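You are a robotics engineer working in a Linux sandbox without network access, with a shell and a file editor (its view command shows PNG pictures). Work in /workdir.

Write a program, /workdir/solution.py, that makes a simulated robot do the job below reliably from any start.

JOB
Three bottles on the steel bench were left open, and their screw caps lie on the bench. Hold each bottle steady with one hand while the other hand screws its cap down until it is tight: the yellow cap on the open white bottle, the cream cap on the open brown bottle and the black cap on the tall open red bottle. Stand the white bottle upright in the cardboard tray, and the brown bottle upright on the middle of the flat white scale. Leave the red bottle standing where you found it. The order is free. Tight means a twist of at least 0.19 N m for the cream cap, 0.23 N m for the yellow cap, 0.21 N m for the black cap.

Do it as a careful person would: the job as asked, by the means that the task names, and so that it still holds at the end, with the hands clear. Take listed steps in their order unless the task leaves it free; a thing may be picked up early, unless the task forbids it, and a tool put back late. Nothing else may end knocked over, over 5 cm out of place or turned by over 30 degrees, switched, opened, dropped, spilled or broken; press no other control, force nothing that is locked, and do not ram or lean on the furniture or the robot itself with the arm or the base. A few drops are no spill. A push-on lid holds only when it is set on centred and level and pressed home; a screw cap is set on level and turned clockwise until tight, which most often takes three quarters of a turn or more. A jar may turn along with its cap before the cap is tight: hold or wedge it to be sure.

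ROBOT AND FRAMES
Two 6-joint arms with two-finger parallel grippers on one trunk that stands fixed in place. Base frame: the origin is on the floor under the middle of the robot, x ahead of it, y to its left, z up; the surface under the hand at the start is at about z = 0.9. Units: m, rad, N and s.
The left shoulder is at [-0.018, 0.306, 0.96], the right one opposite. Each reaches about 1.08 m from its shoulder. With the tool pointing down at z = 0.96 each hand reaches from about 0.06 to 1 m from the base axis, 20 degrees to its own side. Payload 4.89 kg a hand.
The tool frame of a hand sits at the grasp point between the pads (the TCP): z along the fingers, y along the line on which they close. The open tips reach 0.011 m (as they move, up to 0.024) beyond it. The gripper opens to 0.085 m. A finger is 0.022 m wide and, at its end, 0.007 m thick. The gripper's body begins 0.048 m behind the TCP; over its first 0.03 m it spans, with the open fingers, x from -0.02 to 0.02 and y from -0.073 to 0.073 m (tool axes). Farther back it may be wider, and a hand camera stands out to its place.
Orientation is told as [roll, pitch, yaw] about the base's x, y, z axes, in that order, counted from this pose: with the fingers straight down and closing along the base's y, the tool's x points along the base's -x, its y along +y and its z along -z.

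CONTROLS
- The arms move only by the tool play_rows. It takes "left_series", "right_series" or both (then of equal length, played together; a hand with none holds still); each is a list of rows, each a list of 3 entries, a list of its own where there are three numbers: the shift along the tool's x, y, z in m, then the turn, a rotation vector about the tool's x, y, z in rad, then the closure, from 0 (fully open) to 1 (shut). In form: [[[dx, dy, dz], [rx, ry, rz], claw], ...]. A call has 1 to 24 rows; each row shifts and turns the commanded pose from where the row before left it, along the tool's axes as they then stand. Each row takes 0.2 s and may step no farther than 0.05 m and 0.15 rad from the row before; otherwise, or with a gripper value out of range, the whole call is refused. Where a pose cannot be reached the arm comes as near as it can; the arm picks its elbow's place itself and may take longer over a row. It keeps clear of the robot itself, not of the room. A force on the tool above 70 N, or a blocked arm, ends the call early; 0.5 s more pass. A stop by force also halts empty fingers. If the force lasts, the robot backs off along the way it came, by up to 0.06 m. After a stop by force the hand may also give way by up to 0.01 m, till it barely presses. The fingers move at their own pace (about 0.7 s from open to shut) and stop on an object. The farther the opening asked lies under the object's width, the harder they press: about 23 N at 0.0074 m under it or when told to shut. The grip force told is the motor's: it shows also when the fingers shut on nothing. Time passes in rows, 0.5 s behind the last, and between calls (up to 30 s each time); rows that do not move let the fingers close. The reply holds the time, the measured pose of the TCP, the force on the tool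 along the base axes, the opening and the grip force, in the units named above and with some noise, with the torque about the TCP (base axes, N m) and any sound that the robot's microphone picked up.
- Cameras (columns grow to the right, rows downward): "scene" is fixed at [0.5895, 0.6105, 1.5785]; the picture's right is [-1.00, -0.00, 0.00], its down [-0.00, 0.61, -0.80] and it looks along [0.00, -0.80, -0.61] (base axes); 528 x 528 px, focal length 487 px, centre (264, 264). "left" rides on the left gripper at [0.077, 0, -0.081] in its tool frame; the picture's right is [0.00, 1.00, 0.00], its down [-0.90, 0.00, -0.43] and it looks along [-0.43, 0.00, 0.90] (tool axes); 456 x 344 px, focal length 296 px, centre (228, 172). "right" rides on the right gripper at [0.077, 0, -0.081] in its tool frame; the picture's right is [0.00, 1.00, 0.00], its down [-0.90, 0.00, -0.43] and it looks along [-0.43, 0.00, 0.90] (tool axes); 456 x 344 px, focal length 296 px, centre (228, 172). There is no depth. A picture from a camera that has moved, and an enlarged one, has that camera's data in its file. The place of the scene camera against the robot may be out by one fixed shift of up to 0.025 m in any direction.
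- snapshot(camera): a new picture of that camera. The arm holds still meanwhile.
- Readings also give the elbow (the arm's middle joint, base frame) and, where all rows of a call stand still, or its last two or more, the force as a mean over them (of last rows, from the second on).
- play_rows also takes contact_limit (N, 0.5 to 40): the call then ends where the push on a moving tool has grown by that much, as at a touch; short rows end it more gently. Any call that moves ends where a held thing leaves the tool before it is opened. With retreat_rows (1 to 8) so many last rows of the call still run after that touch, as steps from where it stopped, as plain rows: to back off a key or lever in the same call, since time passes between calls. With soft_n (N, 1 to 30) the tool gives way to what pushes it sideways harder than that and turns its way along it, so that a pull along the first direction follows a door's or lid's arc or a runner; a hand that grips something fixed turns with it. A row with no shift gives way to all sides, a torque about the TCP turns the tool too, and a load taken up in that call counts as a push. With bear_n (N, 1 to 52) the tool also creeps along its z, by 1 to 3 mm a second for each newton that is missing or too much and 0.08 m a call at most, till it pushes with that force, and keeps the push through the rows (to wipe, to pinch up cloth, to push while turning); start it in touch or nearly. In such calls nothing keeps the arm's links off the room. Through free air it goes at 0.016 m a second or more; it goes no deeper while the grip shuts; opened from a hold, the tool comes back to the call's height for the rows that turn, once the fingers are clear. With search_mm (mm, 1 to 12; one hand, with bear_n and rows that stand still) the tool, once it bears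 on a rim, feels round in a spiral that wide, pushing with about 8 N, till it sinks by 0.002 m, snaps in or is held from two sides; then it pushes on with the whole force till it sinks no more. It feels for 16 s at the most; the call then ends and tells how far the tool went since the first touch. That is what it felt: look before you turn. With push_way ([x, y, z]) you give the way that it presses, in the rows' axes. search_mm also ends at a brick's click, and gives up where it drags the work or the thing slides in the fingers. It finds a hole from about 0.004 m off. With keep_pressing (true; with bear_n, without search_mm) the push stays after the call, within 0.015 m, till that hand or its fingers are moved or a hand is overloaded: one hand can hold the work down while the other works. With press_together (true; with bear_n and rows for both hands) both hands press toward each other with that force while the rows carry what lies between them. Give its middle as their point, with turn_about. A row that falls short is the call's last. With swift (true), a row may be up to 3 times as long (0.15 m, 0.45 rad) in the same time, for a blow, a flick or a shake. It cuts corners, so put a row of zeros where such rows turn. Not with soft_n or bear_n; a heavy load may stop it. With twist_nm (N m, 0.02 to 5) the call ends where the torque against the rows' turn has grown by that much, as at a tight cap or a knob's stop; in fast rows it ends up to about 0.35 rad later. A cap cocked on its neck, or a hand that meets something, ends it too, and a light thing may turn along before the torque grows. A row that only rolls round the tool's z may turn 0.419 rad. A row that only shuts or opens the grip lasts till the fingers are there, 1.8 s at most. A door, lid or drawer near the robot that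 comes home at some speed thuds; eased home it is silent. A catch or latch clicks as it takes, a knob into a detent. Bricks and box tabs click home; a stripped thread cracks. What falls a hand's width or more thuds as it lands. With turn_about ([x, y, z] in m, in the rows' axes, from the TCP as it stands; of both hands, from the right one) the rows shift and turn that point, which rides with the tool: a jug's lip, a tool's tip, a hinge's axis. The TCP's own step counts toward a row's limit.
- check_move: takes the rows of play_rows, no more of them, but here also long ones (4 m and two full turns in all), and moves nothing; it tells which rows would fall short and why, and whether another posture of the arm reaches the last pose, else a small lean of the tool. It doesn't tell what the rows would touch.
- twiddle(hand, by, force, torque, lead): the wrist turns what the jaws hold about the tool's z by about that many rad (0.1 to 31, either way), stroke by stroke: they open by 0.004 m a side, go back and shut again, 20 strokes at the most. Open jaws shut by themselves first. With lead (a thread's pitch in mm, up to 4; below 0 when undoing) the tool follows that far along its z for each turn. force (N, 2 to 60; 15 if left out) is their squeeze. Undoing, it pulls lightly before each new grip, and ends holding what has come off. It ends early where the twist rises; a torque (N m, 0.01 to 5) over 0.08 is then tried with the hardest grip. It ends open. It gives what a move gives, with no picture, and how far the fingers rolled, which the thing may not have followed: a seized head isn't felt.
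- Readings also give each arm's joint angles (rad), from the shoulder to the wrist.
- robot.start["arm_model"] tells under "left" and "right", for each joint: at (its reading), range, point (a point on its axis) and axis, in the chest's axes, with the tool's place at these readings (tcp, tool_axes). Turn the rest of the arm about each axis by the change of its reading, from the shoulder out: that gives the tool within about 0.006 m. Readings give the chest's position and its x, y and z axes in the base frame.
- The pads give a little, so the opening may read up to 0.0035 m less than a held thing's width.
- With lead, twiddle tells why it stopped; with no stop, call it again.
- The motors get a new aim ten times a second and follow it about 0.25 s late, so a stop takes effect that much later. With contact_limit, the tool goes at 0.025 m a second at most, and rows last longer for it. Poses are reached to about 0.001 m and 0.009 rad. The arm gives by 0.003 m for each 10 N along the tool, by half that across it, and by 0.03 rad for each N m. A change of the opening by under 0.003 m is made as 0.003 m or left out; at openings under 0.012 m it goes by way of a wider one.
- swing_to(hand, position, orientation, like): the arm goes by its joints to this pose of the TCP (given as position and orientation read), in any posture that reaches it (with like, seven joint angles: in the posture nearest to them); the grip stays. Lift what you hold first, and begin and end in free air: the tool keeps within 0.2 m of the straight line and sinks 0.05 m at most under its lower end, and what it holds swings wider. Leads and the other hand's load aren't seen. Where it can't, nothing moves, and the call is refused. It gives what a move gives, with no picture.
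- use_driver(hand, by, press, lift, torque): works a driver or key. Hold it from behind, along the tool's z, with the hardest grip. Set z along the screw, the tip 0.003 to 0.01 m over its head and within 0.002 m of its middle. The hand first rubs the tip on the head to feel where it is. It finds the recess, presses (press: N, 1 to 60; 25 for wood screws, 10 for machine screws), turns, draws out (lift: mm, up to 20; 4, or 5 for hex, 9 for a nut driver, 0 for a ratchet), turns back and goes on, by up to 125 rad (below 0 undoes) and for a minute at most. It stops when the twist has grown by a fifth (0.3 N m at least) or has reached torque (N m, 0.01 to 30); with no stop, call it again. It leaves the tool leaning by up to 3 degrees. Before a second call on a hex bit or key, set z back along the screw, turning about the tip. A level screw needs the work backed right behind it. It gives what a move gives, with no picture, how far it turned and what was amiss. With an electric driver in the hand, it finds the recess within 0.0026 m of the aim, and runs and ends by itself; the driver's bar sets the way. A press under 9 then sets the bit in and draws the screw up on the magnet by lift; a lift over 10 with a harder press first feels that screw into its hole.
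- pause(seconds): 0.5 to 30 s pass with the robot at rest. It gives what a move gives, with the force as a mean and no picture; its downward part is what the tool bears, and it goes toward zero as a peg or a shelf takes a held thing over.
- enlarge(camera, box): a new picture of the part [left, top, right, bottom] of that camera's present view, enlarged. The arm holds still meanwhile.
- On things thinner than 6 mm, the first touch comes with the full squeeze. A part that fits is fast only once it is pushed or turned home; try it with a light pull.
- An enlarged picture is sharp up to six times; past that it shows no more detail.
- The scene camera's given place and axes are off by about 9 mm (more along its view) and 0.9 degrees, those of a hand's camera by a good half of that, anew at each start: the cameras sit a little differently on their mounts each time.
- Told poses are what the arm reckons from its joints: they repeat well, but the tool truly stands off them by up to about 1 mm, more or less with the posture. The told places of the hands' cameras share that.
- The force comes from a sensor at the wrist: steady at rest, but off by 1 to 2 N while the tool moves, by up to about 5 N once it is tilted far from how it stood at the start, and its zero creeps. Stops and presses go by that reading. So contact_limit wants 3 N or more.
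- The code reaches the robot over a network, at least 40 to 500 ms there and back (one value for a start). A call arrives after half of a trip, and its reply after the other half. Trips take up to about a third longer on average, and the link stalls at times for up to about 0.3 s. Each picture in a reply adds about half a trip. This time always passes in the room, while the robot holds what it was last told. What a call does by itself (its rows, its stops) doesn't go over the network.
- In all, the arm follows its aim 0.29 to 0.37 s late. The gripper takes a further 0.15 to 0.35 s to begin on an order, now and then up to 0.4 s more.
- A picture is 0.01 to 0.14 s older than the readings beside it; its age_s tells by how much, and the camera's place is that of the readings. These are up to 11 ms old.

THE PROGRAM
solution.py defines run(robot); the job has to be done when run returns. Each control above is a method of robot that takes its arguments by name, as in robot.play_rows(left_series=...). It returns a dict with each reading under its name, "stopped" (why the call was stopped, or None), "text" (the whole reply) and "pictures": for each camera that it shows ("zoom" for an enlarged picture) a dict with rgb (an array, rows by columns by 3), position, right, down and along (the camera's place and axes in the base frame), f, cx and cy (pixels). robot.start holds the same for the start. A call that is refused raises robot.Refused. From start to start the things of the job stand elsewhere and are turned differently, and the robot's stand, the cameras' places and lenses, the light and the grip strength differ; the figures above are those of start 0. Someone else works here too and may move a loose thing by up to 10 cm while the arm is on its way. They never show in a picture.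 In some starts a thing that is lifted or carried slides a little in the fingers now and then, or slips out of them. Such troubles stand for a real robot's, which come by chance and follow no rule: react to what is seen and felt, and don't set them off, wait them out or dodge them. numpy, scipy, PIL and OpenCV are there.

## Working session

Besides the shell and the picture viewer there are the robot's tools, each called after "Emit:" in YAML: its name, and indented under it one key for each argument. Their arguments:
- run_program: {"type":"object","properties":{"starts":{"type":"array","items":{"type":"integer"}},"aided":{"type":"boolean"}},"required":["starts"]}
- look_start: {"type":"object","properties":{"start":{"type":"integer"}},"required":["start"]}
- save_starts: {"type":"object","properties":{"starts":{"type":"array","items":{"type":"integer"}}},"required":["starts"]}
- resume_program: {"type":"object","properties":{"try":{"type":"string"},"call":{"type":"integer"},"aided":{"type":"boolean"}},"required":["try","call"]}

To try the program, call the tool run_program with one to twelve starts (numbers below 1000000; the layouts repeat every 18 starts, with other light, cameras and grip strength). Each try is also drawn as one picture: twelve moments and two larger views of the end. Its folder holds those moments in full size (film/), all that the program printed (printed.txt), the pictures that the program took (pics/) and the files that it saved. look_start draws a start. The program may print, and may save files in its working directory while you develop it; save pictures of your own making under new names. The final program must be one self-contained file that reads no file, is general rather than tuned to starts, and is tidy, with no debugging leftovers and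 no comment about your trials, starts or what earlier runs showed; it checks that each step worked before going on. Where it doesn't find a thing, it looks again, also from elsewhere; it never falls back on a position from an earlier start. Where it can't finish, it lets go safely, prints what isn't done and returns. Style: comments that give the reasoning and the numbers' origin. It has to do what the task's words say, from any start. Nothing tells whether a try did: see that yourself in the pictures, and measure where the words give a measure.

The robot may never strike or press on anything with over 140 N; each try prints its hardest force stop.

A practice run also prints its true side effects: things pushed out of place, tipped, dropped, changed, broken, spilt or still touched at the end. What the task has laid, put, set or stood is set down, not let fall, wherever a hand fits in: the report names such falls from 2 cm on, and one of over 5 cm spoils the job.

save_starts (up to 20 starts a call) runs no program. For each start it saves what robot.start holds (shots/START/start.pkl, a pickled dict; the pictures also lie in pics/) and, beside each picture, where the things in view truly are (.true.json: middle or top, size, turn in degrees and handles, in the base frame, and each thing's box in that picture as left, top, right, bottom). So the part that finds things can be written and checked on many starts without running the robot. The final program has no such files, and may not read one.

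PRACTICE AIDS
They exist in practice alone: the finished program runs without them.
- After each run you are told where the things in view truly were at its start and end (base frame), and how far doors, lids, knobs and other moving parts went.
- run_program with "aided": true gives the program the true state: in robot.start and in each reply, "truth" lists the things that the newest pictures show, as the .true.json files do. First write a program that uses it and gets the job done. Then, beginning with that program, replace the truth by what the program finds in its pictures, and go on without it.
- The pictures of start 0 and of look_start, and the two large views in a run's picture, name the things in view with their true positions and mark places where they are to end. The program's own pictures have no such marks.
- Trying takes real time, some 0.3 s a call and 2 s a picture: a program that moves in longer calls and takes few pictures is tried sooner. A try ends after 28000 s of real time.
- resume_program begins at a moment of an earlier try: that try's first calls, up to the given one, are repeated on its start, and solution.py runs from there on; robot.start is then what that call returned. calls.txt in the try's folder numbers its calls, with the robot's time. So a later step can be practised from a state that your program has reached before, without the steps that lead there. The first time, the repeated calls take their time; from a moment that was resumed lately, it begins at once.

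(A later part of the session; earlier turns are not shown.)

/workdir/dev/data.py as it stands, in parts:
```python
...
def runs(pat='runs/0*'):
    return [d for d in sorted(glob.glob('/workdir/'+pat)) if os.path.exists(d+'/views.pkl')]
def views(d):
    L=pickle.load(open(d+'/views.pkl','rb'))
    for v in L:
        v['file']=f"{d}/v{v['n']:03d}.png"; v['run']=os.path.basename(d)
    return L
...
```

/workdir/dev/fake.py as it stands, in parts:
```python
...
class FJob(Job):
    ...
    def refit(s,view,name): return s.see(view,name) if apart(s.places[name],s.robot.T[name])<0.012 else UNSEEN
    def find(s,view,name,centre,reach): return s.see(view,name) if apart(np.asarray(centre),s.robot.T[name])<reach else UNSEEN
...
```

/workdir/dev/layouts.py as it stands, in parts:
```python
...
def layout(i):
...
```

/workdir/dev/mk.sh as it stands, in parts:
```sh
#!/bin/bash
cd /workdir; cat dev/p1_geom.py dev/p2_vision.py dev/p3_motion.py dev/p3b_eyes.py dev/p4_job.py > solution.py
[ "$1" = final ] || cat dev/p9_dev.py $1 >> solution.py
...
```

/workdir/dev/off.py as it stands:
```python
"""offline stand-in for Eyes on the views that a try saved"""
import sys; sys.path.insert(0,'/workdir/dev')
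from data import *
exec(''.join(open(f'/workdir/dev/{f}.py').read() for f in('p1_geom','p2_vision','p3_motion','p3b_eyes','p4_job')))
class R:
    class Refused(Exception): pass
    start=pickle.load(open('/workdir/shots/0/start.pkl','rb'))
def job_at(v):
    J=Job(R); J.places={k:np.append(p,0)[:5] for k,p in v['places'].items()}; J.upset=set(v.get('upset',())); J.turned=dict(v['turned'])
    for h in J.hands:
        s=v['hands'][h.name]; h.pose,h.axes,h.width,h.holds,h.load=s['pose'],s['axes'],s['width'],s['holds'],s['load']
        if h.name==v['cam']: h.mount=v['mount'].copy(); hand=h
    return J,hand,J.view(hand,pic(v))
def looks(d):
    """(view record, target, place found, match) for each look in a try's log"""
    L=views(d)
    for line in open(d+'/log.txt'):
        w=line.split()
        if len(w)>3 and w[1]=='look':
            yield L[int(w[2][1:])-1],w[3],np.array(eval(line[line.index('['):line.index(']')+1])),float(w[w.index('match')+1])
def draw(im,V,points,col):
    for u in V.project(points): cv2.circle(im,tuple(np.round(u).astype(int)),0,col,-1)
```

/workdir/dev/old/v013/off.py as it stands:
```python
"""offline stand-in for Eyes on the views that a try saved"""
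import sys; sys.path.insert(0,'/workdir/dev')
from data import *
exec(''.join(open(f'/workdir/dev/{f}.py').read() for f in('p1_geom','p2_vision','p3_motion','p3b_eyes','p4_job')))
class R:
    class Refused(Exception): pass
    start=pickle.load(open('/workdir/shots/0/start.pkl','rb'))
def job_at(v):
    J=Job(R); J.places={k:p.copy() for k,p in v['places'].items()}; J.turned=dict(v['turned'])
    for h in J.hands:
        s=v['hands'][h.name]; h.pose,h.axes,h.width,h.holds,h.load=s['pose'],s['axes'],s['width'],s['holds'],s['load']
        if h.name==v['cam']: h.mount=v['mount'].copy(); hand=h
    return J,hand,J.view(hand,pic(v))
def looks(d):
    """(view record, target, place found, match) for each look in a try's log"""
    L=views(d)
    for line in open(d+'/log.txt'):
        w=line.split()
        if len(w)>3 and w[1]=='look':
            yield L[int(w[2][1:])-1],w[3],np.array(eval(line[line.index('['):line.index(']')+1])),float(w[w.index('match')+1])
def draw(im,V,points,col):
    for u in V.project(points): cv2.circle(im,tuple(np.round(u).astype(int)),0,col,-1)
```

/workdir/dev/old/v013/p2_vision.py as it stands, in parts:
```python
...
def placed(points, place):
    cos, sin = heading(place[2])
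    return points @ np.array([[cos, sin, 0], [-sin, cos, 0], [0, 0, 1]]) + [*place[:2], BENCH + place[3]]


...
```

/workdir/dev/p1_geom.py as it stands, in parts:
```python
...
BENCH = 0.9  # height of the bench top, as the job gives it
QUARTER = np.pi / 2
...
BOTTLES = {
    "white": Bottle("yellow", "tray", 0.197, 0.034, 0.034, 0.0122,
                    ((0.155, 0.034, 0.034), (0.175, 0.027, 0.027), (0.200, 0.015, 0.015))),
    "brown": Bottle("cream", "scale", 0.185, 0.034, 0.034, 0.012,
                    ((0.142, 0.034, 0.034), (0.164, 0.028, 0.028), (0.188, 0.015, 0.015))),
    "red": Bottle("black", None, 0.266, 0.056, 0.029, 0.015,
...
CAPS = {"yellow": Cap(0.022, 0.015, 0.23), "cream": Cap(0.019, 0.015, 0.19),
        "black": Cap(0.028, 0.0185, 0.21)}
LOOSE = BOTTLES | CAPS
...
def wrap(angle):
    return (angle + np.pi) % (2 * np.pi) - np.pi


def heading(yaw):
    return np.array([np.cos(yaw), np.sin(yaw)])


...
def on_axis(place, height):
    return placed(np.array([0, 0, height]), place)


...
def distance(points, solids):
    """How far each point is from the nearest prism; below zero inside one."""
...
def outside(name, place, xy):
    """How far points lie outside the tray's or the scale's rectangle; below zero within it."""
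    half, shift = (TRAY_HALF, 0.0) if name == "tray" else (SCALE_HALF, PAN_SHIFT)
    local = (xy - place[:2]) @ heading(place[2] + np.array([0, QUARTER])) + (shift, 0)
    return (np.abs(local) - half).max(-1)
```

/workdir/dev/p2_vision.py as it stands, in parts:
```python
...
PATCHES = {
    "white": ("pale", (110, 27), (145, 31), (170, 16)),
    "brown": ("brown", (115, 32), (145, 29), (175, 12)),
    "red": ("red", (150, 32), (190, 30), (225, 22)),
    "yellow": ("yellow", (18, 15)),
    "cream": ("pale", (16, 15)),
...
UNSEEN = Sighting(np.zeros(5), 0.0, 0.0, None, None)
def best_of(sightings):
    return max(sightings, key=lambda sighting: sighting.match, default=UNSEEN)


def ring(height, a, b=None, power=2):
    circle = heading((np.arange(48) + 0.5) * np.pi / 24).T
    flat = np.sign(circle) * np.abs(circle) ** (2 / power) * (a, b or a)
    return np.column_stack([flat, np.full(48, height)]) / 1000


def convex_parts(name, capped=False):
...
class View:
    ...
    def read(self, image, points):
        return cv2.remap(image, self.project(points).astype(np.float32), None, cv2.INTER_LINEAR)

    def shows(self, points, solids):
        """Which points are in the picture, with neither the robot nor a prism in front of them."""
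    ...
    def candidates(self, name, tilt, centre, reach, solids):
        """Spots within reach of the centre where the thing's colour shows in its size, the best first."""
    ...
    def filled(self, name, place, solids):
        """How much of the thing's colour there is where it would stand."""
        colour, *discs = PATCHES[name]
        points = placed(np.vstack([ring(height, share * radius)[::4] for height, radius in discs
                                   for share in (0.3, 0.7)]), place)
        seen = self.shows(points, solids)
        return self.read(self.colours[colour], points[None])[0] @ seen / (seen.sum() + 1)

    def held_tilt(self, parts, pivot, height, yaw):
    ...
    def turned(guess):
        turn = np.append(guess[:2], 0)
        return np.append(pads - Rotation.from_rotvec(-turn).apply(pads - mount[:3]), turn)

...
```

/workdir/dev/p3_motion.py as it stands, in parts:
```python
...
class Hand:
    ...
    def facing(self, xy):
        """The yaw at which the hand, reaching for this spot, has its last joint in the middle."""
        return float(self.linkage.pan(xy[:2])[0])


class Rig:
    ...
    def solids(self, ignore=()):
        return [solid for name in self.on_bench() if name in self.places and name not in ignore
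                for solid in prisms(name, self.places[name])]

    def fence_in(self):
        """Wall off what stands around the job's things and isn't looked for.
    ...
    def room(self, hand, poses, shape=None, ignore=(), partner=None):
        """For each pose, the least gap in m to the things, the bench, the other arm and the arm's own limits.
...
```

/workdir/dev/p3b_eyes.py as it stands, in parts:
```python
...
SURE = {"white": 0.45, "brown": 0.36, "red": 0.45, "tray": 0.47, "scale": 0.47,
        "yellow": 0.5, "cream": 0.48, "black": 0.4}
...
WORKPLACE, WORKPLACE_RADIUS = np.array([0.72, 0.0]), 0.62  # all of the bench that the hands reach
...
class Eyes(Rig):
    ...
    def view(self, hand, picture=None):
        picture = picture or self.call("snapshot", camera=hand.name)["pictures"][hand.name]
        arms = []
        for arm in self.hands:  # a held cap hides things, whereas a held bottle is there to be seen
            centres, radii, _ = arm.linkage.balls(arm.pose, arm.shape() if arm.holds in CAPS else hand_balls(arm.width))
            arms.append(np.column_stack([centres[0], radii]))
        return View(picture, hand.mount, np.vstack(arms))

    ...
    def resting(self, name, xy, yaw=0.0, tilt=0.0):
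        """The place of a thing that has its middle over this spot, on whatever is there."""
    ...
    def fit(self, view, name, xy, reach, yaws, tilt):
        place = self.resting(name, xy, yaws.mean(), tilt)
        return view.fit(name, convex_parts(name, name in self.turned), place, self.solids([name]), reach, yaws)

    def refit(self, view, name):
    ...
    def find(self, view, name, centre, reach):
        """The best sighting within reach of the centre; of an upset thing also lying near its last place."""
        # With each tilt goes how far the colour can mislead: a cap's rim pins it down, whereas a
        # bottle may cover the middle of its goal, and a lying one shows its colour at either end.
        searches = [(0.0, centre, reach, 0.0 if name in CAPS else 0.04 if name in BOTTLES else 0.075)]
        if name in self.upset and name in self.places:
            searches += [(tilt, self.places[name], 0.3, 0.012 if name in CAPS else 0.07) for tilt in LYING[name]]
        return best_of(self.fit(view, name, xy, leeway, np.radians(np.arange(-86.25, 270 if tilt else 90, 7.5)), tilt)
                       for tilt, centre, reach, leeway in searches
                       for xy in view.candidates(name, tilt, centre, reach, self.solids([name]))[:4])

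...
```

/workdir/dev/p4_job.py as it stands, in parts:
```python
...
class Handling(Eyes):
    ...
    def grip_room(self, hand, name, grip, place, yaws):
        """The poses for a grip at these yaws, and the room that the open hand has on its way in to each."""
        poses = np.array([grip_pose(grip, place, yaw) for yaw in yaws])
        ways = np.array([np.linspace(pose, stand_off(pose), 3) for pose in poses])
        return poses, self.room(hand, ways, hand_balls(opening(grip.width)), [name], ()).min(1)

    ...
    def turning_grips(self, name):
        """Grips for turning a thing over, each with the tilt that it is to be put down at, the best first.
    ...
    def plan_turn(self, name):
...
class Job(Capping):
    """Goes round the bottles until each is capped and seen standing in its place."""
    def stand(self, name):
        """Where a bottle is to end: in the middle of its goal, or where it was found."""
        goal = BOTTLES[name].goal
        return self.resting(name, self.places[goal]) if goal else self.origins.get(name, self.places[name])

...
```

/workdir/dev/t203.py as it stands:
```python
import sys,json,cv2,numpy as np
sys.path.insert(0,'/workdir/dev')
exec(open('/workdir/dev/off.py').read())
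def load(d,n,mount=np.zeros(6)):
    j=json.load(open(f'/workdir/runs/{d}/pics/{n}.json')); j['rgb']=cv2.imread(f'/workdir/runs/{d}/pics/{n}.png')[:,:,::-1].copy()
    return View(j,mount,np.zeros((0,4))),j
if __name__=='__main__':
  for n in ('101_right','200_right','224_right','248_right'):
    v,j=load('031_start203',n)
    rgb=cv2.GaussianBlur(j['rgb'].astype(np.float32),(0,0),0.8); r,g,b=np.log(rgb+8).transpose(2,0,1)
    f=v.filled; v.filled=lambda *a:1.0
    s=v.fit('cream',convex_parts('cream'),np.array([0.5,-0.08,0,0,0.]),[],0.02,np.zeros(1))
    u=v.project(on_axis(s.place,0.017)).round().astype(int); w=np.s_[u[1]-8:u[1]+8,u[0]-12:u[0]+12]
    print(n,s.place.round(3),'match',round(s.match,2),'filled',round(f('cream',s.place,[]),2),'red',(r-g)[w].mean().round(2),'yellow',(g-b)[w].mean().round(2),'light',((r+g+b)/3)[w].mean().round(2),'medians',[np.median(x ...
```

```bash
cd /workdir && cat dev/t_lying.py; cat dev/layouts.py | head -30; cat dev/fake.py | head -120
```

```text
import sys,time; sys.path.insert(0,'/workdir/dev')
exec(open('/workdir/dev/off.py').read())
L=views('/workdir/runs/022_start127')
ims=[]; P=None
for n in (14,15,16,17,18,19,35,36,37,38,39,42):
    v=L[n-1]; J,hand,V=job_at(v); t=time.time()
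    if P is not None and v['tag']!='survey': J.places['white']=P
    s=J.find(V,'white',WORKPLACE,WORKPLACE_RADIUS) if v['tag']=='survey' else J.locate(V,'white',SURE['white'])
    if s.match>SURE['white']: P=s.place
    print(n,v['tag'],v['cam'],np.round(s.place,3),np.round(on_axis(s.place,0.0985),3),round(float(s.match),2),round(float(s.seen),2),round(time.time()-t,1),v['raw']['white']['centre'],v['raw']['white']['tilt'])
    if v['tag']=='stand_up':
        J.places['white']=s.place; print(np.round(J.places['tray'],3)); 
        try: print(J.plan_turn('white')[1:])
        except Setback as e: print(e)
    im=cv2.imread(v['file'])
    if s.match: draw(im,V,s.points,(0,255,0))
    ims.append(im)
cv2.imwrite('/workdir/dev/t.png',np.vstack([np.hstack(ims[i:i+4]) for i in (0,4,8)]))
L=views('/workdir/runs/022_start125'); print(L[-1]['raw']['cream'],L[-1]['raw']['black'])
import json,pickle,numpy as np
NAMES={'fabric whitener bottle':'white','pine disinfectant bottle':'brown','red floor cleaner bottle':'red','display tray':'tray','kitchen scale pan':'scale','black cap':'black','cream cap':'cream','yellow cap':'yellow'}
def layout(i):
    i%=18
    t={}
    for c in ['scene','left','right']:
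        for th in json.load(open(f'/workdir/shots/{i}/pics/000_{c}.true.json'))['things']:
            if th['name'] in NAMES:
                p=th.get('centre',th.get('top')); t[NAMES[th['name']]]=np.array([p[0],p[1],np.radians(th['yaw'])])
    off={'black':(-0.02,0),'cream':(0,0.2),'yellow':(0,0.42)}
    have=[k for k in off if k in t]
    o=t[have[0]][:2]-off[have[0]] if have else np.array([0.6,-0.28])
    for k in off:
        if k not in t: t[k]=np.array([*(o+off[k]),0])
    t['scale'][2]+=np.pi/2
    return {k:np.append(v,[0.,0.]) for k,v in t.items()}
"""kinematic stand-in with a random mover: fake.py FIRST COUNT [early|any] [-v]"""
import sys,time,io,contextlib,traceback; sys.path.insert(0,'/workdir/dev')
import os; os.environ['OMP_NUM_THREADS']=os.environ['OPENBLAS_NUM_THREADS']='1'
exec(open('/workdir/dev/off.py').read())
from layouts import layout
cv2.setNumThreads(1)
VERB='-v' in sys.argv
class Fake:
    class Refused(Exception): pass
    def __init__(s,seed,mode):
        s.start=pickle.load(open(f'/workdir/shots/{seed%18}/start.pkl','rb')); s.st={k:v for k,v in s.start.items() if k.startswith(('left','right'))}
        s.rng=np.random.default_rng(seed); s.T=layout(seed); s.T0={k:v.copy() for k,v in s.T.items()}; s.n=0; s.held={}; s.grab={}; s.on={}; s.knocks={}; s.note=[]
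        for k in ('red','tray','scale'): s.T[k][2]=wrap(2*s.T[k][2])/2
        s.when=0 if mode=='early' else int(s.rng.integers(3,130)); s.moved=None
        if mode=='early': s.mover()
    def solids(s,skip=()): return {n:prisms(n,p) for n,p in s.T.items() if n not in skip and n not in [BOTTLES[b].cap for b in s.on] and n not in [h[0] for h in s.held.values()]}
    def mover(s):
        busy=[h[0] for h in s.held.values()]+list(s.grab.values())+[BOTTLES[b].cap for b in s.on]+[n for n in BOTTLES if s.T[n][3]>0]+[BOTTLES[n].goal for n in BOTTLES if s.T[n][3]>0]
        for _ in range(300 if any(k not in busy for k in s.T) else 0):
            n=s.rng.choice([k for k in s.T if k not in busy]); p=s.T[n].copy(); p[:2]+=s.rng.uniform(0.04,0.1)*heading(s.rng.uniform(0,6.3))
            if n in LOOSE:
                r=LOOSE[n].radius; pts=placed(ring(5,1e3*r,1e3*getattr(LOOSE[n],'thin',r)),p)
            else: pts=placed(ring(5,*(1e3*np.array(TRAY_HALF if n=='tray' else SCALE_HALF)),30)-[PAN_SHIFT*(n=='scale'),0,0],p)
            others=[q for k,v in s.solids([n]).items() for q in v]
            if distance(pts,others).min()<0.015 or p[0]>max(v[0] for v in s.T0.values())+0.01 or p[0]<min(v[0] for v in s.T0.values())-0.04: continue
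            if n in LOOSE and any(outside(b,s.T[b],p[:2])<0 for b in('tray','scale')): continue
            if n not in LOOSE and any(outside(n,p,s.T[k][:2])<0 for k in s.solids([n])): continue
            if hasattr(s,'job') and any((distance(h.balls()[0][0],prisms(n,p))-h.balls()[1]).min()<0.05 or (distance(h.balls()[0][0],prisms(n,s.T[n]))-h.balls()[1]).min()<0.05 for h in s.job.hands): continue
            s.moved=(str(n),np.round(p[:2]-s.T[n][:2],3).tolist(),s.n); s.T[n]=p
            if VERB: print('MOVED',s.moved)
            return
    def snapshot(s,camera):
        h=s.job.hands[camera=='right']; A=h.axes; d=np.array([-0.9,0,-0.43]); d/=np.linalg.norm(d); a=np.array([d[2],0,-d[0]])
        return dict(stopped=None,pictures={camera:dict(s.start['pictures'][camera],position=h.pose[:3]+A@CAMERA,right=A[:,1],down=A@d,along=A@a)})
    def walk(s,h,rows):
        p=np.array(s.st[h+'_position']); R=Rotation.from_euler('xyz',s.st[h+'_orientation']).as_matrix()@FINGERS_DOWN; hand=s.job.hands[h=='right']; yaw=hand.pose[3]
        for d,r,c in rows:
            p=p+R@d; R=R@Rotation.from_rotvec(r).as_matrix(); yaw+=wrap(np.arctan2(-R[0,1],R[1,1])-yaw)
            yield p,R,np.array([*p,yaw,np.arctan2(R[:2,2]@heading(yaw),-R[2,2])]),c
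    def check_move(s,left_series=None,right_series=None):
        h='left' if left_series else 'right'; P=[w[2] for w in s.walk(h,left_series or right_series)]
        return dict(text='fall short' if s.job.hands[h=='right'].linkage.balls(np.array(P),hand_balls(.03))[2].min()<-0.01 else 'ok')
    def play_rows(s,left_series=None,right_series=None,**o):
        h='left' if left_series else 'right'; rows=left_series or right_series; s.n+=1; hand=s.job.hands[h=='right']; stop=None
        assert len(rows)<=24
        for d,r,c in rows: assert np.linalg.norm(d)<=0.05 and (np.linalg.norm(r)<=0.15 or (np.hypot(r[0],r[1])==0 and abs(r[2])<0.419)),(d,r)
        if s.moved is None and s.n>=s.when and len(rows)>6 and not o: s.mover()
        last=hand.pose; w=s.st[h+'_gripper_width']
        for p,R,pose,c in s.walk(h,rows):
            if c<1:
                w=OPEN*(1-c); s.st[h+'_moment']=[0,0,0]; s.grab.pop(h,None)
                if h in s.held:
                    n=s.held.pop(h)[0]
                    if n in CAPS and s.T[n][3]>0.1:
                        b=[b for b in BOTTLES if BOTTLES[b].cap==n][0]; assert apart(s.T[n],s.T[b])<0.004; s.on[b]=0.0
                    elif abs(s.T[n][3]-s.floor(n))>0.006: s.note.append(f'DROP {n} {s.T[n][3]:.3f}')
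                    else: s.T[n][3]=s.floor(n)
            elif h not in s.grab:
                tip=p+0.012*R[:,2]; best=None
                for n,t in s.T.items():
                    if n in LOOSE and n not in [BOTTLES[b].cap for b in s.on] and apart(tip,t)<0.028 and 0<tip[2]-BENCH-t[3]<LOOSE[n].height+0.01: best=n
                s.grab[h]=best; w=0.0
                if best in CAPS: w=2*CAPS[best].radius
                elif best:
                    B=BOTTLES[best]; w=2*B.thin-0.001 if tip[2]-BENCH-s.T[best][3]<B.height-0.035 else 2*(CAPS[B.cap].radius if best in s.on else B.neck)
                if best and not(best in BOTTLES and any(g==best for k,g in s.grab.items() if k!=h)): s.held[h]=(best,R.T@(on_axis(s.T[best],0)-p),s.T[best][2]-pose[3])
            if h in s.held:
                n,off,dy=s.held[h]; f=p+R@off; s.T[n]=np.array([f[0],f[1],pose[3]+dy,f[2]-BENCH,0])
                if 'contact_limit' in o and pose[2]<last[2]:
                    fl=s.floor(n)
                    for b in BOTTLES:
                        if n in CAPS and apart(s.T[n],s.T[b])<0.02: fl=BOTTLES[b].height-(0.012 if apart(s.T[n],s.T[b])<0.003 else 0)
                    if s.T[n][3]<=fl: p=p+[0,0,fl-s.T[n][3]]; s.T[n][3]=fl; stop='touch'
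            elif s.grab.get(h) in s.on and c==1:
                b=s.grab[h]; s.on[b]+=last[3]-pose[3]
                if s.on[b]>7.5: s.st[h+'_moment']=[0,0,0.4]; stop='twist' if 'twist_nm' in o else None
            shape=np.vstack([hand_balls(w),hand.load]); C,r,slack=hand.linkage.balls(pose,shape)
            for n,sol in s.solids([s.grab.get(h)]).items():
                g=(distance(C[0],sol)-r); k=hand.linkage.BULKY
                if n in LOOSE and apart(p,s.T[n])<0.045: g=g[:hand.linkage.ARM]
                if n not in LOOSE: g=np.concatenate([g[:k+6],g[k+6:]+0.003])
                if g.min()<-0.003 and g.min()<s.knocks.get(n,(0,))[0]: s.knocks[n]=(round(float(g.min()),3),s.n,int(g.argmin()),[f.name for f in traceback.extract_stack()[-8:-3]][::-1][:4])
            s.st[h+'_position']=list(p); s.st[h+'_orientation']=list(Rotation.from_matrix(R@FINGERS_DOWN).as_euler('xyz')); s.st[h+'_gripper_width']=w; last=pose
            if stop: break
        return dict(s.st,stopped=stop)
    def floor(s,n): return max((h for b,h in(('tray',TRAY_FLOOR),('scale',SCALE_TOP)) if outside(b,s.T[b],s.T[n][:2])<0),default=0.)
class FJob(Job):
    def see(s,view,name):
        f=s.robot; p=f.T[name]; parts=convex_parts(name,name in f.on); pts,nor=view.outline(parts,p)
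        seen=view.shows(pts,[q for v in f.solids([name]).values() for q in v]).mean()
        return Sighting(p.copy(),(0.62 if name not in('brown','black') else 0.52)*np.sqrt(seen),seen,pts,nor) if seen>0.3 else UNSEEN
    def refit(s,view,name): return s.see(view,name) if apart(s.places[name],s.robot.T[name])<0.012 else UNSEEN
    def find(s,view,name,centre,reach): return s.see(view,name) if apart(np.asarray(centre),s.robot.T[name])<reach else UNSEEN
View.pad_offset=lambda *a:np.zeros(3); View.held_tilt=lambda *a:0.; View.edge_map=View.colour_maps=staticmethod(lambda rgb:None)
turned_mount=lambda looks,mount:(mount,looks[0][1].place[:2])
if VERB:
    def tr(name):
        fn=getattr(Job,name)
        def w(self,*a): print(self.robot.n,name,*[x.name if isinstance(x,Hand) else x for x in a if isinstance(x,(Hand,str))]); return fn(self,*a)
        setattr(Job,name,w)
    for _n in("pick_cap","put_cap","hold","seat","bring_in_reach","carry","haul","recover","finish","watch","survey","calibrate"): tr(_n)
if __name__=='__main__':
  for seed in range(int(sys.argv[1]),int(sys.argv[1])+int(sys.argv[2])):
    f=Fake(seed,sys.argv[3]); j=FJob(f); f.job=j; t=time.time(); out=io.StringIO()
    with contextlib.redirect_stdout(sys.stdout if VERB else out):
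        try: j.work()
        except Exception: print('CRASH',traceback.format_exc()[-900:])
    ok=len(j.tight)==3 and apart(f.T['white'],f.T['tray'])<0.035 and apart(f.T['brown'],f.T['scale'])<0.02
    lines=out.getvalue().splitlines()
    print(seed,seed%18,'ok' if ok else 'FAIL',f.moved,'calls',f.n,'cpu',round(time.time()-t),f.knocks or '',f.note or '',*dict.fromkeys(l.replace('Looking again, since ','') for l in lines),flush=True)
```

```bash
cd /workdir && cat > dev/t193.py <<'EOF'
import sys,time; sys.path.insert(0,'/workdir/dev')
exec(open('/workdir/dev/t203.py').read().split("if __name__")[0])
from layouts import layout
J=Job(R); J.places=layout(193); J.places['red']=np.array([0.674,-0.232,-0.05,0,0]); J.turned={'white':7.,'brown':7.}; J.tight={'white','brown'}; J.upset={'brown'}
J.places['tray'][2]=wrap(2*J.places['tray'][2])/2
true=J.resting('brown',np.array([0.736,-0.162]),np.radians(-63),QUARTER); J.fence_in()
if __name__=='__main__':
  ims=[]
  for n in ('191_left','195_right','199_left','202_right','206_left','211_right','324_left','327_right','342_right','389_left','392_right','408_left'):
    J.places['brown']=J.resting('brown',np.array([0.912,-0.16]))
    if int(n[:3])>320: J.places['white']=J.resting('white',np.array([0.945,0.198])); J.turned['red']=7.
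    v,j=load('031_start193',n)
    s=J.find(v,'brown',WORKPLACE,WORKPLACE_RADIUS)
    J.places['brown']=true; s2=J.refit(v,'brown')
    print(n,s.place.round(3),round(float(s.match),2),round(float(s.seen),2),'| refit at truth',s2.place.round(3),round(float(s2.match),2),round(float(s2.seen),2),'filled',round(float(v.filled('brown',true,J.solids(['brown']))),2))
    im=j['rgb'][:,:,::-1].copy()
    if s.match: draw(im,v,s.points,(0,255,0))
    if s2.match: draw(im,v,s2.points,(255,0,255))
    cv2.putText(im,n,(3,14),0,0.45,(255,0,255),1); ims.append(im)
  cv2.imwrite('/workdir/dev/t.png',np.vstack([np.hstack(ims[i:i+3]) for i in (0,3,6,9)]))
  J.places['brown']=true; print(true)
  for (grip,tilt),hand in itertools.product(J.turning_grips('brown'),J.hands):
    f=hand.facing(true); starts,room=J.grip_room(hand,'brown',grip,true,f+wrap(true[2:3]-f)); print(hand.name,round(np.degrees(grip.lean)),round(tilt,2),room.round(3))
EOF
time python3 dev/t193.py
```

```text
191_left [ 0.677 -0.049  0.     0.     0.   ] 0.15 1.0 | refit at truth [ 0.694 -0.065 -1.091  0.053  1.71 ] 0.42 1.0 filled 0.09
195_right [ 1.043 -0.217  0.     0.     0.   ] 0.08 0.65 | refit at truth [ 0.694 -0.083 -1.117  0.034  1.571] 0.41 0.64 filled 0.2
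199_left [ 0.551 -0.207 -0.048  0.034  1.571] 0.29 0.52 | refit at truth [0. 0. 0. 0. 0.] 0.0 0.0 filled 0.08
202_right [ 0.758 -0.229  3.198  0.034  1.571] 0.3 0.77 | refit at truth [ 0.69  -0.085 -1.213  0.034  1.431] 0.33 0.63 filled 0.06
206_left [ 0.73  -0.324  2.238  0.034  1.571] 0.16 0.44 | refit at truth [0. 0. 0. 0. 0.] 0.0 0.0 filled 0.12
211_right [ 0.737 -0.306  2.395  0.034  1.571] 0.16 0.46 | refit at truth [0. 0. 0. 0. 0.] 0.0 0.0 filled 0.11
324_left [ 0.686 -0.043  0.     0.     0.   ] 0.13 1.0 | refit at truth [ 0.693 -0.065 -1.091  0.053  1.71 ] 0.44 1.0 filled 0.1
327_right [ 0.759 -0.216  2.038  0.034  1.571] 0.28 0.77 | refit at truth [ 0.692 -0.084 -1.1    0.034  1.571] 0.41 0.64 filled 0.22
342_right [ 0.67  -0.087  0.     0.     0.   ] 0.14 1.0 | refit at truth [0. 0. 0. 0. 0.] 0.0 0.0 filled 0.09
389_left [ 0.684 -0.04   0.     0.     0.   ] 0.13 1.0 | refit at truth [ 0.693 -0.065 -1.091  0.053  1.71 ] 0.42 1.0 filled 0.1
392_right [ 0.759 -0.216  2.038  0.034  1.571] 0.3 0.77 | refit at truth [ 0.693 -0.083 -1.108  0.034  1.571] 0.43 0.64 filled 0.18
408_left [0. 0. 0. 0. 0.] 0.0 0.0 | refit at truth [0. 0. 0. 0. 0.] 0.0 0.0 filled 0.05
[ 0.69400588 -0.0795819  -1.09955743  0.034       1.57079633]
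left 62 0.0 [-0.308]
right 62 0.0 [-0.04]
left 70 0.0 [-0.231]
right 70 0.0 [-0.04]
left 90 1.57 [-0.025]
right 90 1.57 [-0.024]
left 120 1.57 [0.011]
right 120 1.57 [-0.039]
left 60 1.57 [-0.327]
right 60 1.57 [-0.042]
real	0m28.784s
user	0m42.094s
sys	0m1.542s
```

View /workdir/dev/t.png

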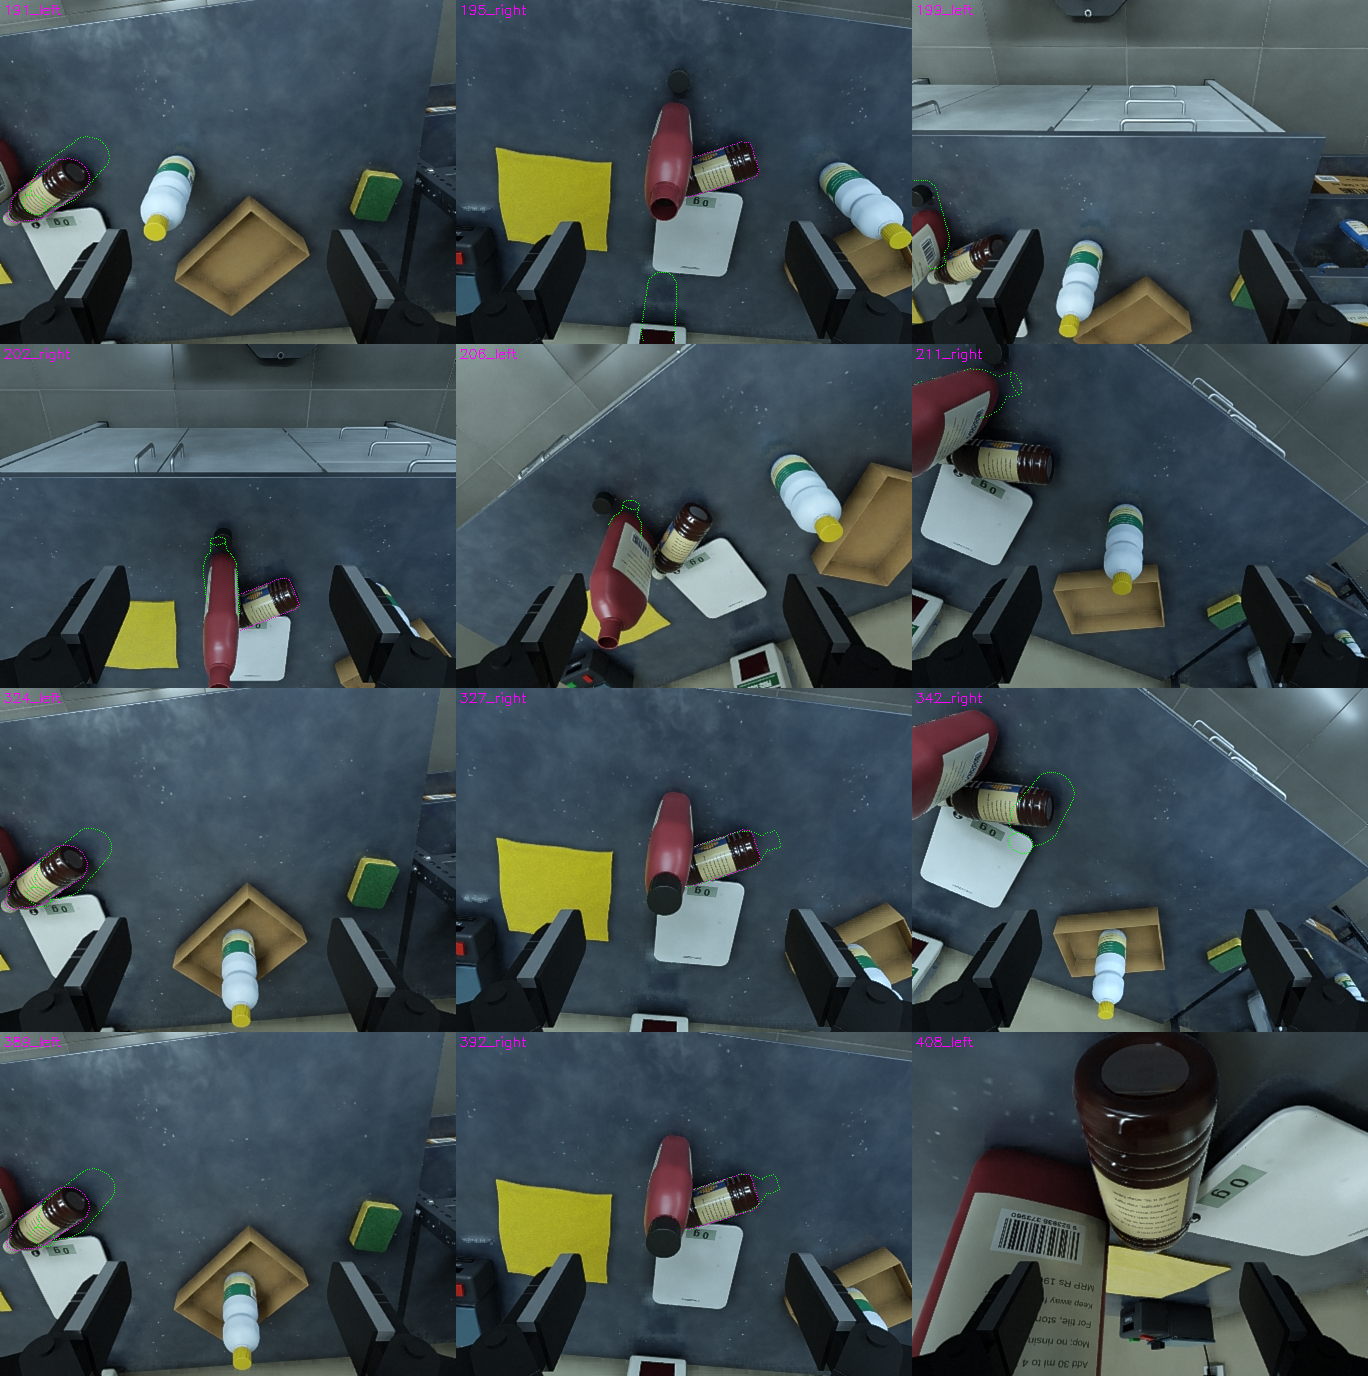

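```bash
cd /workdir && python3 - <<'EOF'
p='dev/p2_vision.py'; s=open(p).read()
def rep(a,b):
    global s
    assert s.count(a)==1,(a,s.count(a))
    s=s.replace(a,b)
rep('''        """How much of the thing's colour there is where it would stand."""
        colour, *discs = PATCHES[name]
        points = placed(np.vstack([ring(height, share * radius)[::4] for height, radius in discs
                                   for share in (0.3, 0.7)]), place)
        seen = self.shows(points, solids)
        return self.read(self.colours[colour], points[None])[0] @ seen / (seen.sum() + 1)
''','''        """How much of the thing's colour there is where it would be. A lying bottle may show it at its foot only."""
        colour, *discs = PATCHES[name]
        shares = []
        for patch in [discs, [(10, 30), (25, 30)]] if place[4] and name in BOTTLES else [discs]:
            points = placed(np.vstack([ring(height, share * radius)[::4] for height, radius in patch
                                       for share in (0.3, 0.7)]), place)
            seen = self.shows(points, solids)
            shares.append(self.read(self.colours[colour], points[None])[0] @ seen / (seen.sum() + 1))
        return max(shares)
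''')
open(p,'w').write(s)
p='dev/p3b_eyes.py'; s=open(p).read()
rep('''0.012 if name in CAPS else 0.07)''','''0.012 if name in CAPS else 0.09)''')
open(p,'w').write(s)
EOF
time python3 dev/t193.py | head -12
cat > dev/topple.py <<'EOF'
"""how often a bottle that topples at the edge of its goal has a grip"""
import sys,os; os.environ['OMP_NUM_THREADS']=os.environ['OPENBLAS_NUM_THREADS']='1'
sys.path.insert(0,'/workdir/dev')
exec(open('/workdir/dev/off.py').read())
from layouts import layout
from multiprocessing import Pool
def one(i):
    rng=np.random.default_rng(i); out=[]
    for name in ('white','brown'):
      for k in range(8):
        J=Job(R); J.places=layout(i); J.fence_in(); J.turned={'white':7.}; 
        goal=BOTTLES[name].goal
        if name=='brown': J.turned['brown']=7.; J.places['white']=J.resting('white',J.places['tray'])
        a,b=J.places[name][:2],J.places[goal][:2]
        line=np.linspace(a,b,60); edge=line[np.abs(outside(goal,J.places[goal],line)-0.02).argmin()]
        for _ in range(200):
            yaw=rng.uniform(-np.pi,np.pi); foot=edge+rng.normal(size=2)*0.03
            p=J.resting(name,foot+0.1*heading(yaw),yaw,QUARTER)
            pts=np.array([on_axis(p,h) for h in (0.02,0.06,0.1,0.14)]); pts[:,2]=BENCH+0.01
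            if p[3]<0.035 and distance(pts,J.solids([name])).min()>0.03 and distance(on_axis(p,0.18)[None]*[1,1,0]+[0,0,BENCH+0.03],J.solids([name])).min()>0.012: break
        else: continue
        J.places[name]=p
        try: h,g,st,xy,tilt=J.plan_turn(name); out.append((name,i,(round(np.degrees(g.lean)),round(g.height,3)),p))
        except Setback: out.append((name,i,None,p))
    return out
res=[x for o in Pool(2).map(one,range(18)) for x in o]
from collections import Counter
for n in ('white','brown'): print(n,Counter(r[2] for r in res if r[0]==n))
pickle.dump(res,open('/workdir/dev/topple.pkl','wb'))
EOF
time python3 dev/topple.py
```

```text
191_left [ 0.698 -0.07  -1.095  0.034  1.571] 0.45 1.0 | refit at truth [ 0.698 -0.07  -1.1    0.034  1.571] 0.45 1.0 filled 0.51
195_right [ 0.693 -0.083 -1.113  0.034  1.571] 0.41 0.64 | refit at truth [ 0.694 -0.083 -1.117  0.034  1.571] 0.41 0.64 filled 0.58
199_left [ 0.621 -0.214  0.004  0.034  1.571] 0.28 0.7 | refit at truth [ 0.691 -0.07  -1.073  0.034  1.571] 0.35 1.0 filled 0.44
202_right [ 0.615 -0.237  0.057  0.034  1.571] 0.42 0.64 | refit at truth [ 0.681 -0.087 -1.03   0.044  1.641] 0.36 0.69 filled 0.66
206_left [ 0.699 -0.078 -1.104  0.034  1.571] 0.43 1.0 | refit at truth [ 0.695 -0.078 -1.073  0.044  1.641] 0.44 1.0 filled 0.36
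211_right [ 1.193 -0.175 -0.083  0.034  1.571] 0.4 0.52 | refit at truth [ 0.683 -0.081 -1.03   0.053  1.71 ] 0.4 0.83 filled 0.81
324_left [ 0.699 -0.071 -1.113  0.034  1.571] 0.44 0.94 | refit at truth [ 0.696 -0.068 -1.1    0.044  1.641] 0.46 0.96 filled 0.47
327_right [ 0.692 -0.084 -1.104  0.034  1.571] 0.41 0.64 | refit at truth [ 0.692 -0.084 -1.1    0.034  1.571] 0.41 0.64 filled 0.59
342_right [ 1.192 -0.175 -0.074  0.034  1.571] 0.38 0.51 | refit at truth [ 0.683 -0.081 -1.03   0.053  1.71 ] 0.39 0.85 filled 0.71
389_left [ 0.698 -0.068 -1.104  0.034  1.571] 0.46 0.99 | refit at truth [ 0.697 -0.069 -1.1    0.044  1.641] 0.46 1.0 filled 0.52
392_right [ 0.693 -0.083 -1.113  0.034  1.571] 0.43 0.64 | refit at truth [ 0.693 -0.083 -1.108  0.034  1.571] 0.43 0.64 filled 0.59
408_left [ 0.694 -0.08  -1.086  0.034  1.571] 0.37 0.78 | refit at truth [ 0.698 -0.086 -1.1    0.034  1.571] 0.39 0.86 filled 0.53
white Counter({(62, 0.09): 93, (90, 0.09): 24, None: 15, (70, 0.09): 10, (120, 0.09): 2})
brown Counter({(62, 0.09): 117, None: 14, (90, 0.09): 8, (120, 0.09): 3, (70, 0.09): 2})
real	0m37.156s
user	1m0.732s
sys	0m1.561s

real	0m12.593s
user	0m23.139s
sys	0m0.181s
```

```bash
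cd /workdir && python3 - <<'EOF'
p='dev/p3b_eyes.py'; s=open(p).read()
def rep(a,b):
    global s
    assert s.count(a)==1,(a,s.count(a))
    s=s.replace(a,b)
rep('''        place = self.resting(name, xy, yaws.mean(), tilt)
        return view.fit(name, convex_parts(name, name in self.turned), place, self.solids([name]), reach, yaws)
''','''        place, solids = self.resting(name, xy, yaws.mean(), tilt), self.solids([name])
        sighting = view.fit(name, convex_parts(name, name in self.turned), place, solids, reach, yaws)
        # Straight edges elsewhere can pass for a lying thing, but it can't lie inside something else.
        if tilt and distance(on_axis(sighting.place, LOOSE[name].height / 2), solids + self.fence) < 0:
            return UNSEEN
        return sighting
''')
open(p,'w').write(s)
EOF
python3 dev/t193.py | head -12 | cut -c1-70
cat > dev/falselying.py <<'EOF'
"""false lying sightings of bottles that stand"""
import sys,os; os.environ['OMP_NUM_THREADS']=os.environ['OPENBLAS_NUM_THREADS']='1'
sys.path.insert(0,'/workdir/dev')
exec(open('/workdir/dev/off.py').read())
cv2.setNumThreads(1)
from multiprocessing import Pool
def one(d):
    L=views(d); first=next(v for v in L if len(v['places'])==8 and v['tag']!='view_from'); out=[]
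    last=[v for v in L if v['tag']=='watch'][-2]
    for v,places in ((L[2],first['places']),(L[3],first['places']),(last,last['places'])):
        J,hand,V=job_at(dict(v,places=places)); J.fence_in()
        for name in ('brown','white'):
            ss=[J.fit(V,name,xy,0.09,np.radians(np.arange(-86.25,270,7.5)),QUARTER) for xy in V.candidates(name,QUARTER,J.places[name],0.3,J.solids([name]))[:4]]
            s=best_of(ss); out.append((name,d[-12:],v['n'],s.match/SURE[name],J.refit(V,name).match/SURE[name],s.place.round(3),J.places[name].round(3),s.seen))
    return out
ds=[d for r in ('025','026','027') for d in runs('runs/'+r+'*')]
res=[x for o in Pool(2).map(one,ds) for x in o]
for n in ('brown','white'):
    rs=[r for r in res if r[0]==n]; print(n,len(rs),np.percentile([r[3] for r in rs],[50,75,90,97,100]).round(2))
    for r in sorted(rs,key=lambda r:-r[3])[:8]: print('  ',r[1],r[2],'false',round(r[3],2),'true',round(r[4],2),r[5],r[6][:2],round(r[7],2))
EOF
time python3 dev/falselying.py
```

```text
191_left [ 0.698 -0.07  -1.095  0.034  1.571] 0.45 1.0 | refit at trut
195_right [ 0.693 -0.083 -1.113  0.034  1.571] 0.41 0.64 | refit at tr
199_left [ 0.605 -0.037  0.     0.     0.   ] 0.09 1.0 | refit at trut
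202_right [ 0.677 -0.077 -1.008  0.034  1.571] 0.35 0.73 | refit at tr
206_left [ 0.699 -0.078 -1.104  0.034  1.571] 0.43 1.0 | refit at trut
211_right [ 0.686 -0.069 -1.086  0.034  1.571] 0.37 0.91 | refit at tr
324_left [ 0.699 -0.071 -1.113  0.034  1.571] 0.44 0.94 | refit at tru
327_right [ 0.692 -0.084 -1.104  0.034  1.571] 0.41 0.64 | refit at tr
342_right [ 0.684 -0.069 -1.069  0.034  1.571] 0.36 0.92 | refit at tr
389_left [ 0.698 -0.068 -1.104  0.034  1.571] 0.46 0.99 | refit at tru
392_right [ 0.693 -0.083 -1.113  0.034  1.571] 0.43 0.64 | refit at tr
408_left [ 0.694 -0.08  -1.086  0.034  1.571] 0.37 0.78 | refit at tru
brown 108 [0.84 0.95 1.03 1.06 1.13]
   7_start36014 33 false 1.13 true 1.52 [ 0.903 -0.222  0.292  0.052  1.571] [ 0.929 -0.215] 1.0
   025_start155 3 false 1.12 true 1.25 [ 0.717 -0.013 -0.825  0.034  1.571] [ 0.738 -0.035] 1.0
   026_start166 31 false 1.07 true 1.38 [ 0.893 -0.173  0.231  0.052  1.571] [ 0.922 -0.165] 1.0
   27_start3609 4 false 1.06 true 1.14 [0.641 0.09  1.06  0.034 1.571] [0.661 0.122] 0.7
   026_start173 3 false 1.06 true 1.22 [ 0.719  0.    -0.825  0.034  1.571] [ 0.735 -0.027] 0.99
   025_start158 33 false 1.05 true 1.52 [ 0.907 -0.225  0.135  0.052  1.571] [ 0.938 -0.22 ] 1.0
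   7_start18013 35 false 1.04 true 1.63 [ 0.89  -0.169  0.388  0.052  1.571] [ 0.918 -0.157] 1.0
   025_start157 34 false 1.03 true 1.62 [ 0.874 -0.167  0.371  0.052  1.571] [ 0.903 -0.156] 1.0
white 108 [0.71 0.83 0.96 1.06 1.13]
   026_start174 4 false 1.13 true 1.13 [0.679 0.121 1.034 0.034 1.571] [0.7   0.154] 0.64
   025_start155 4 false 1.08 true 1.11 [0.725 0.148 0.956 0.034 1.571] [0.738 0.165] 0.68
   025_start156 4 false 1.08 true 1.01 [0.68  0.134 1.043 0.034 1.571] [0.701 0.156] 0.57
   27_start9012 4 false 1.06 true 1.08 [0.676 0.13  1.052 0.034 1.571] [0.698 0.156] 0.58
   27_start7211 4 false 1.05 true 1.19 [0.724 0.139 0.956 0.034 1.571] [0.739 0.169] 0.71
   025_start158 33 false 1.04 true 0.97 [0.977 0.074 0.79  0.038 1.571] [0.964 0.071] 0.83
   7_start36014 33 false 1.03 true 0.96 [0.952 0.046 0.807 0.034 1.571] [0.976 0.065] 0.93
   026_start173 4 false 1.01 true 1.18 [0.726 0.141 0.947 0.034 1.571] [0.735 0.169] 0.7
real	5m7.434s
user	9m5.122s
sys	0m3.826s
```

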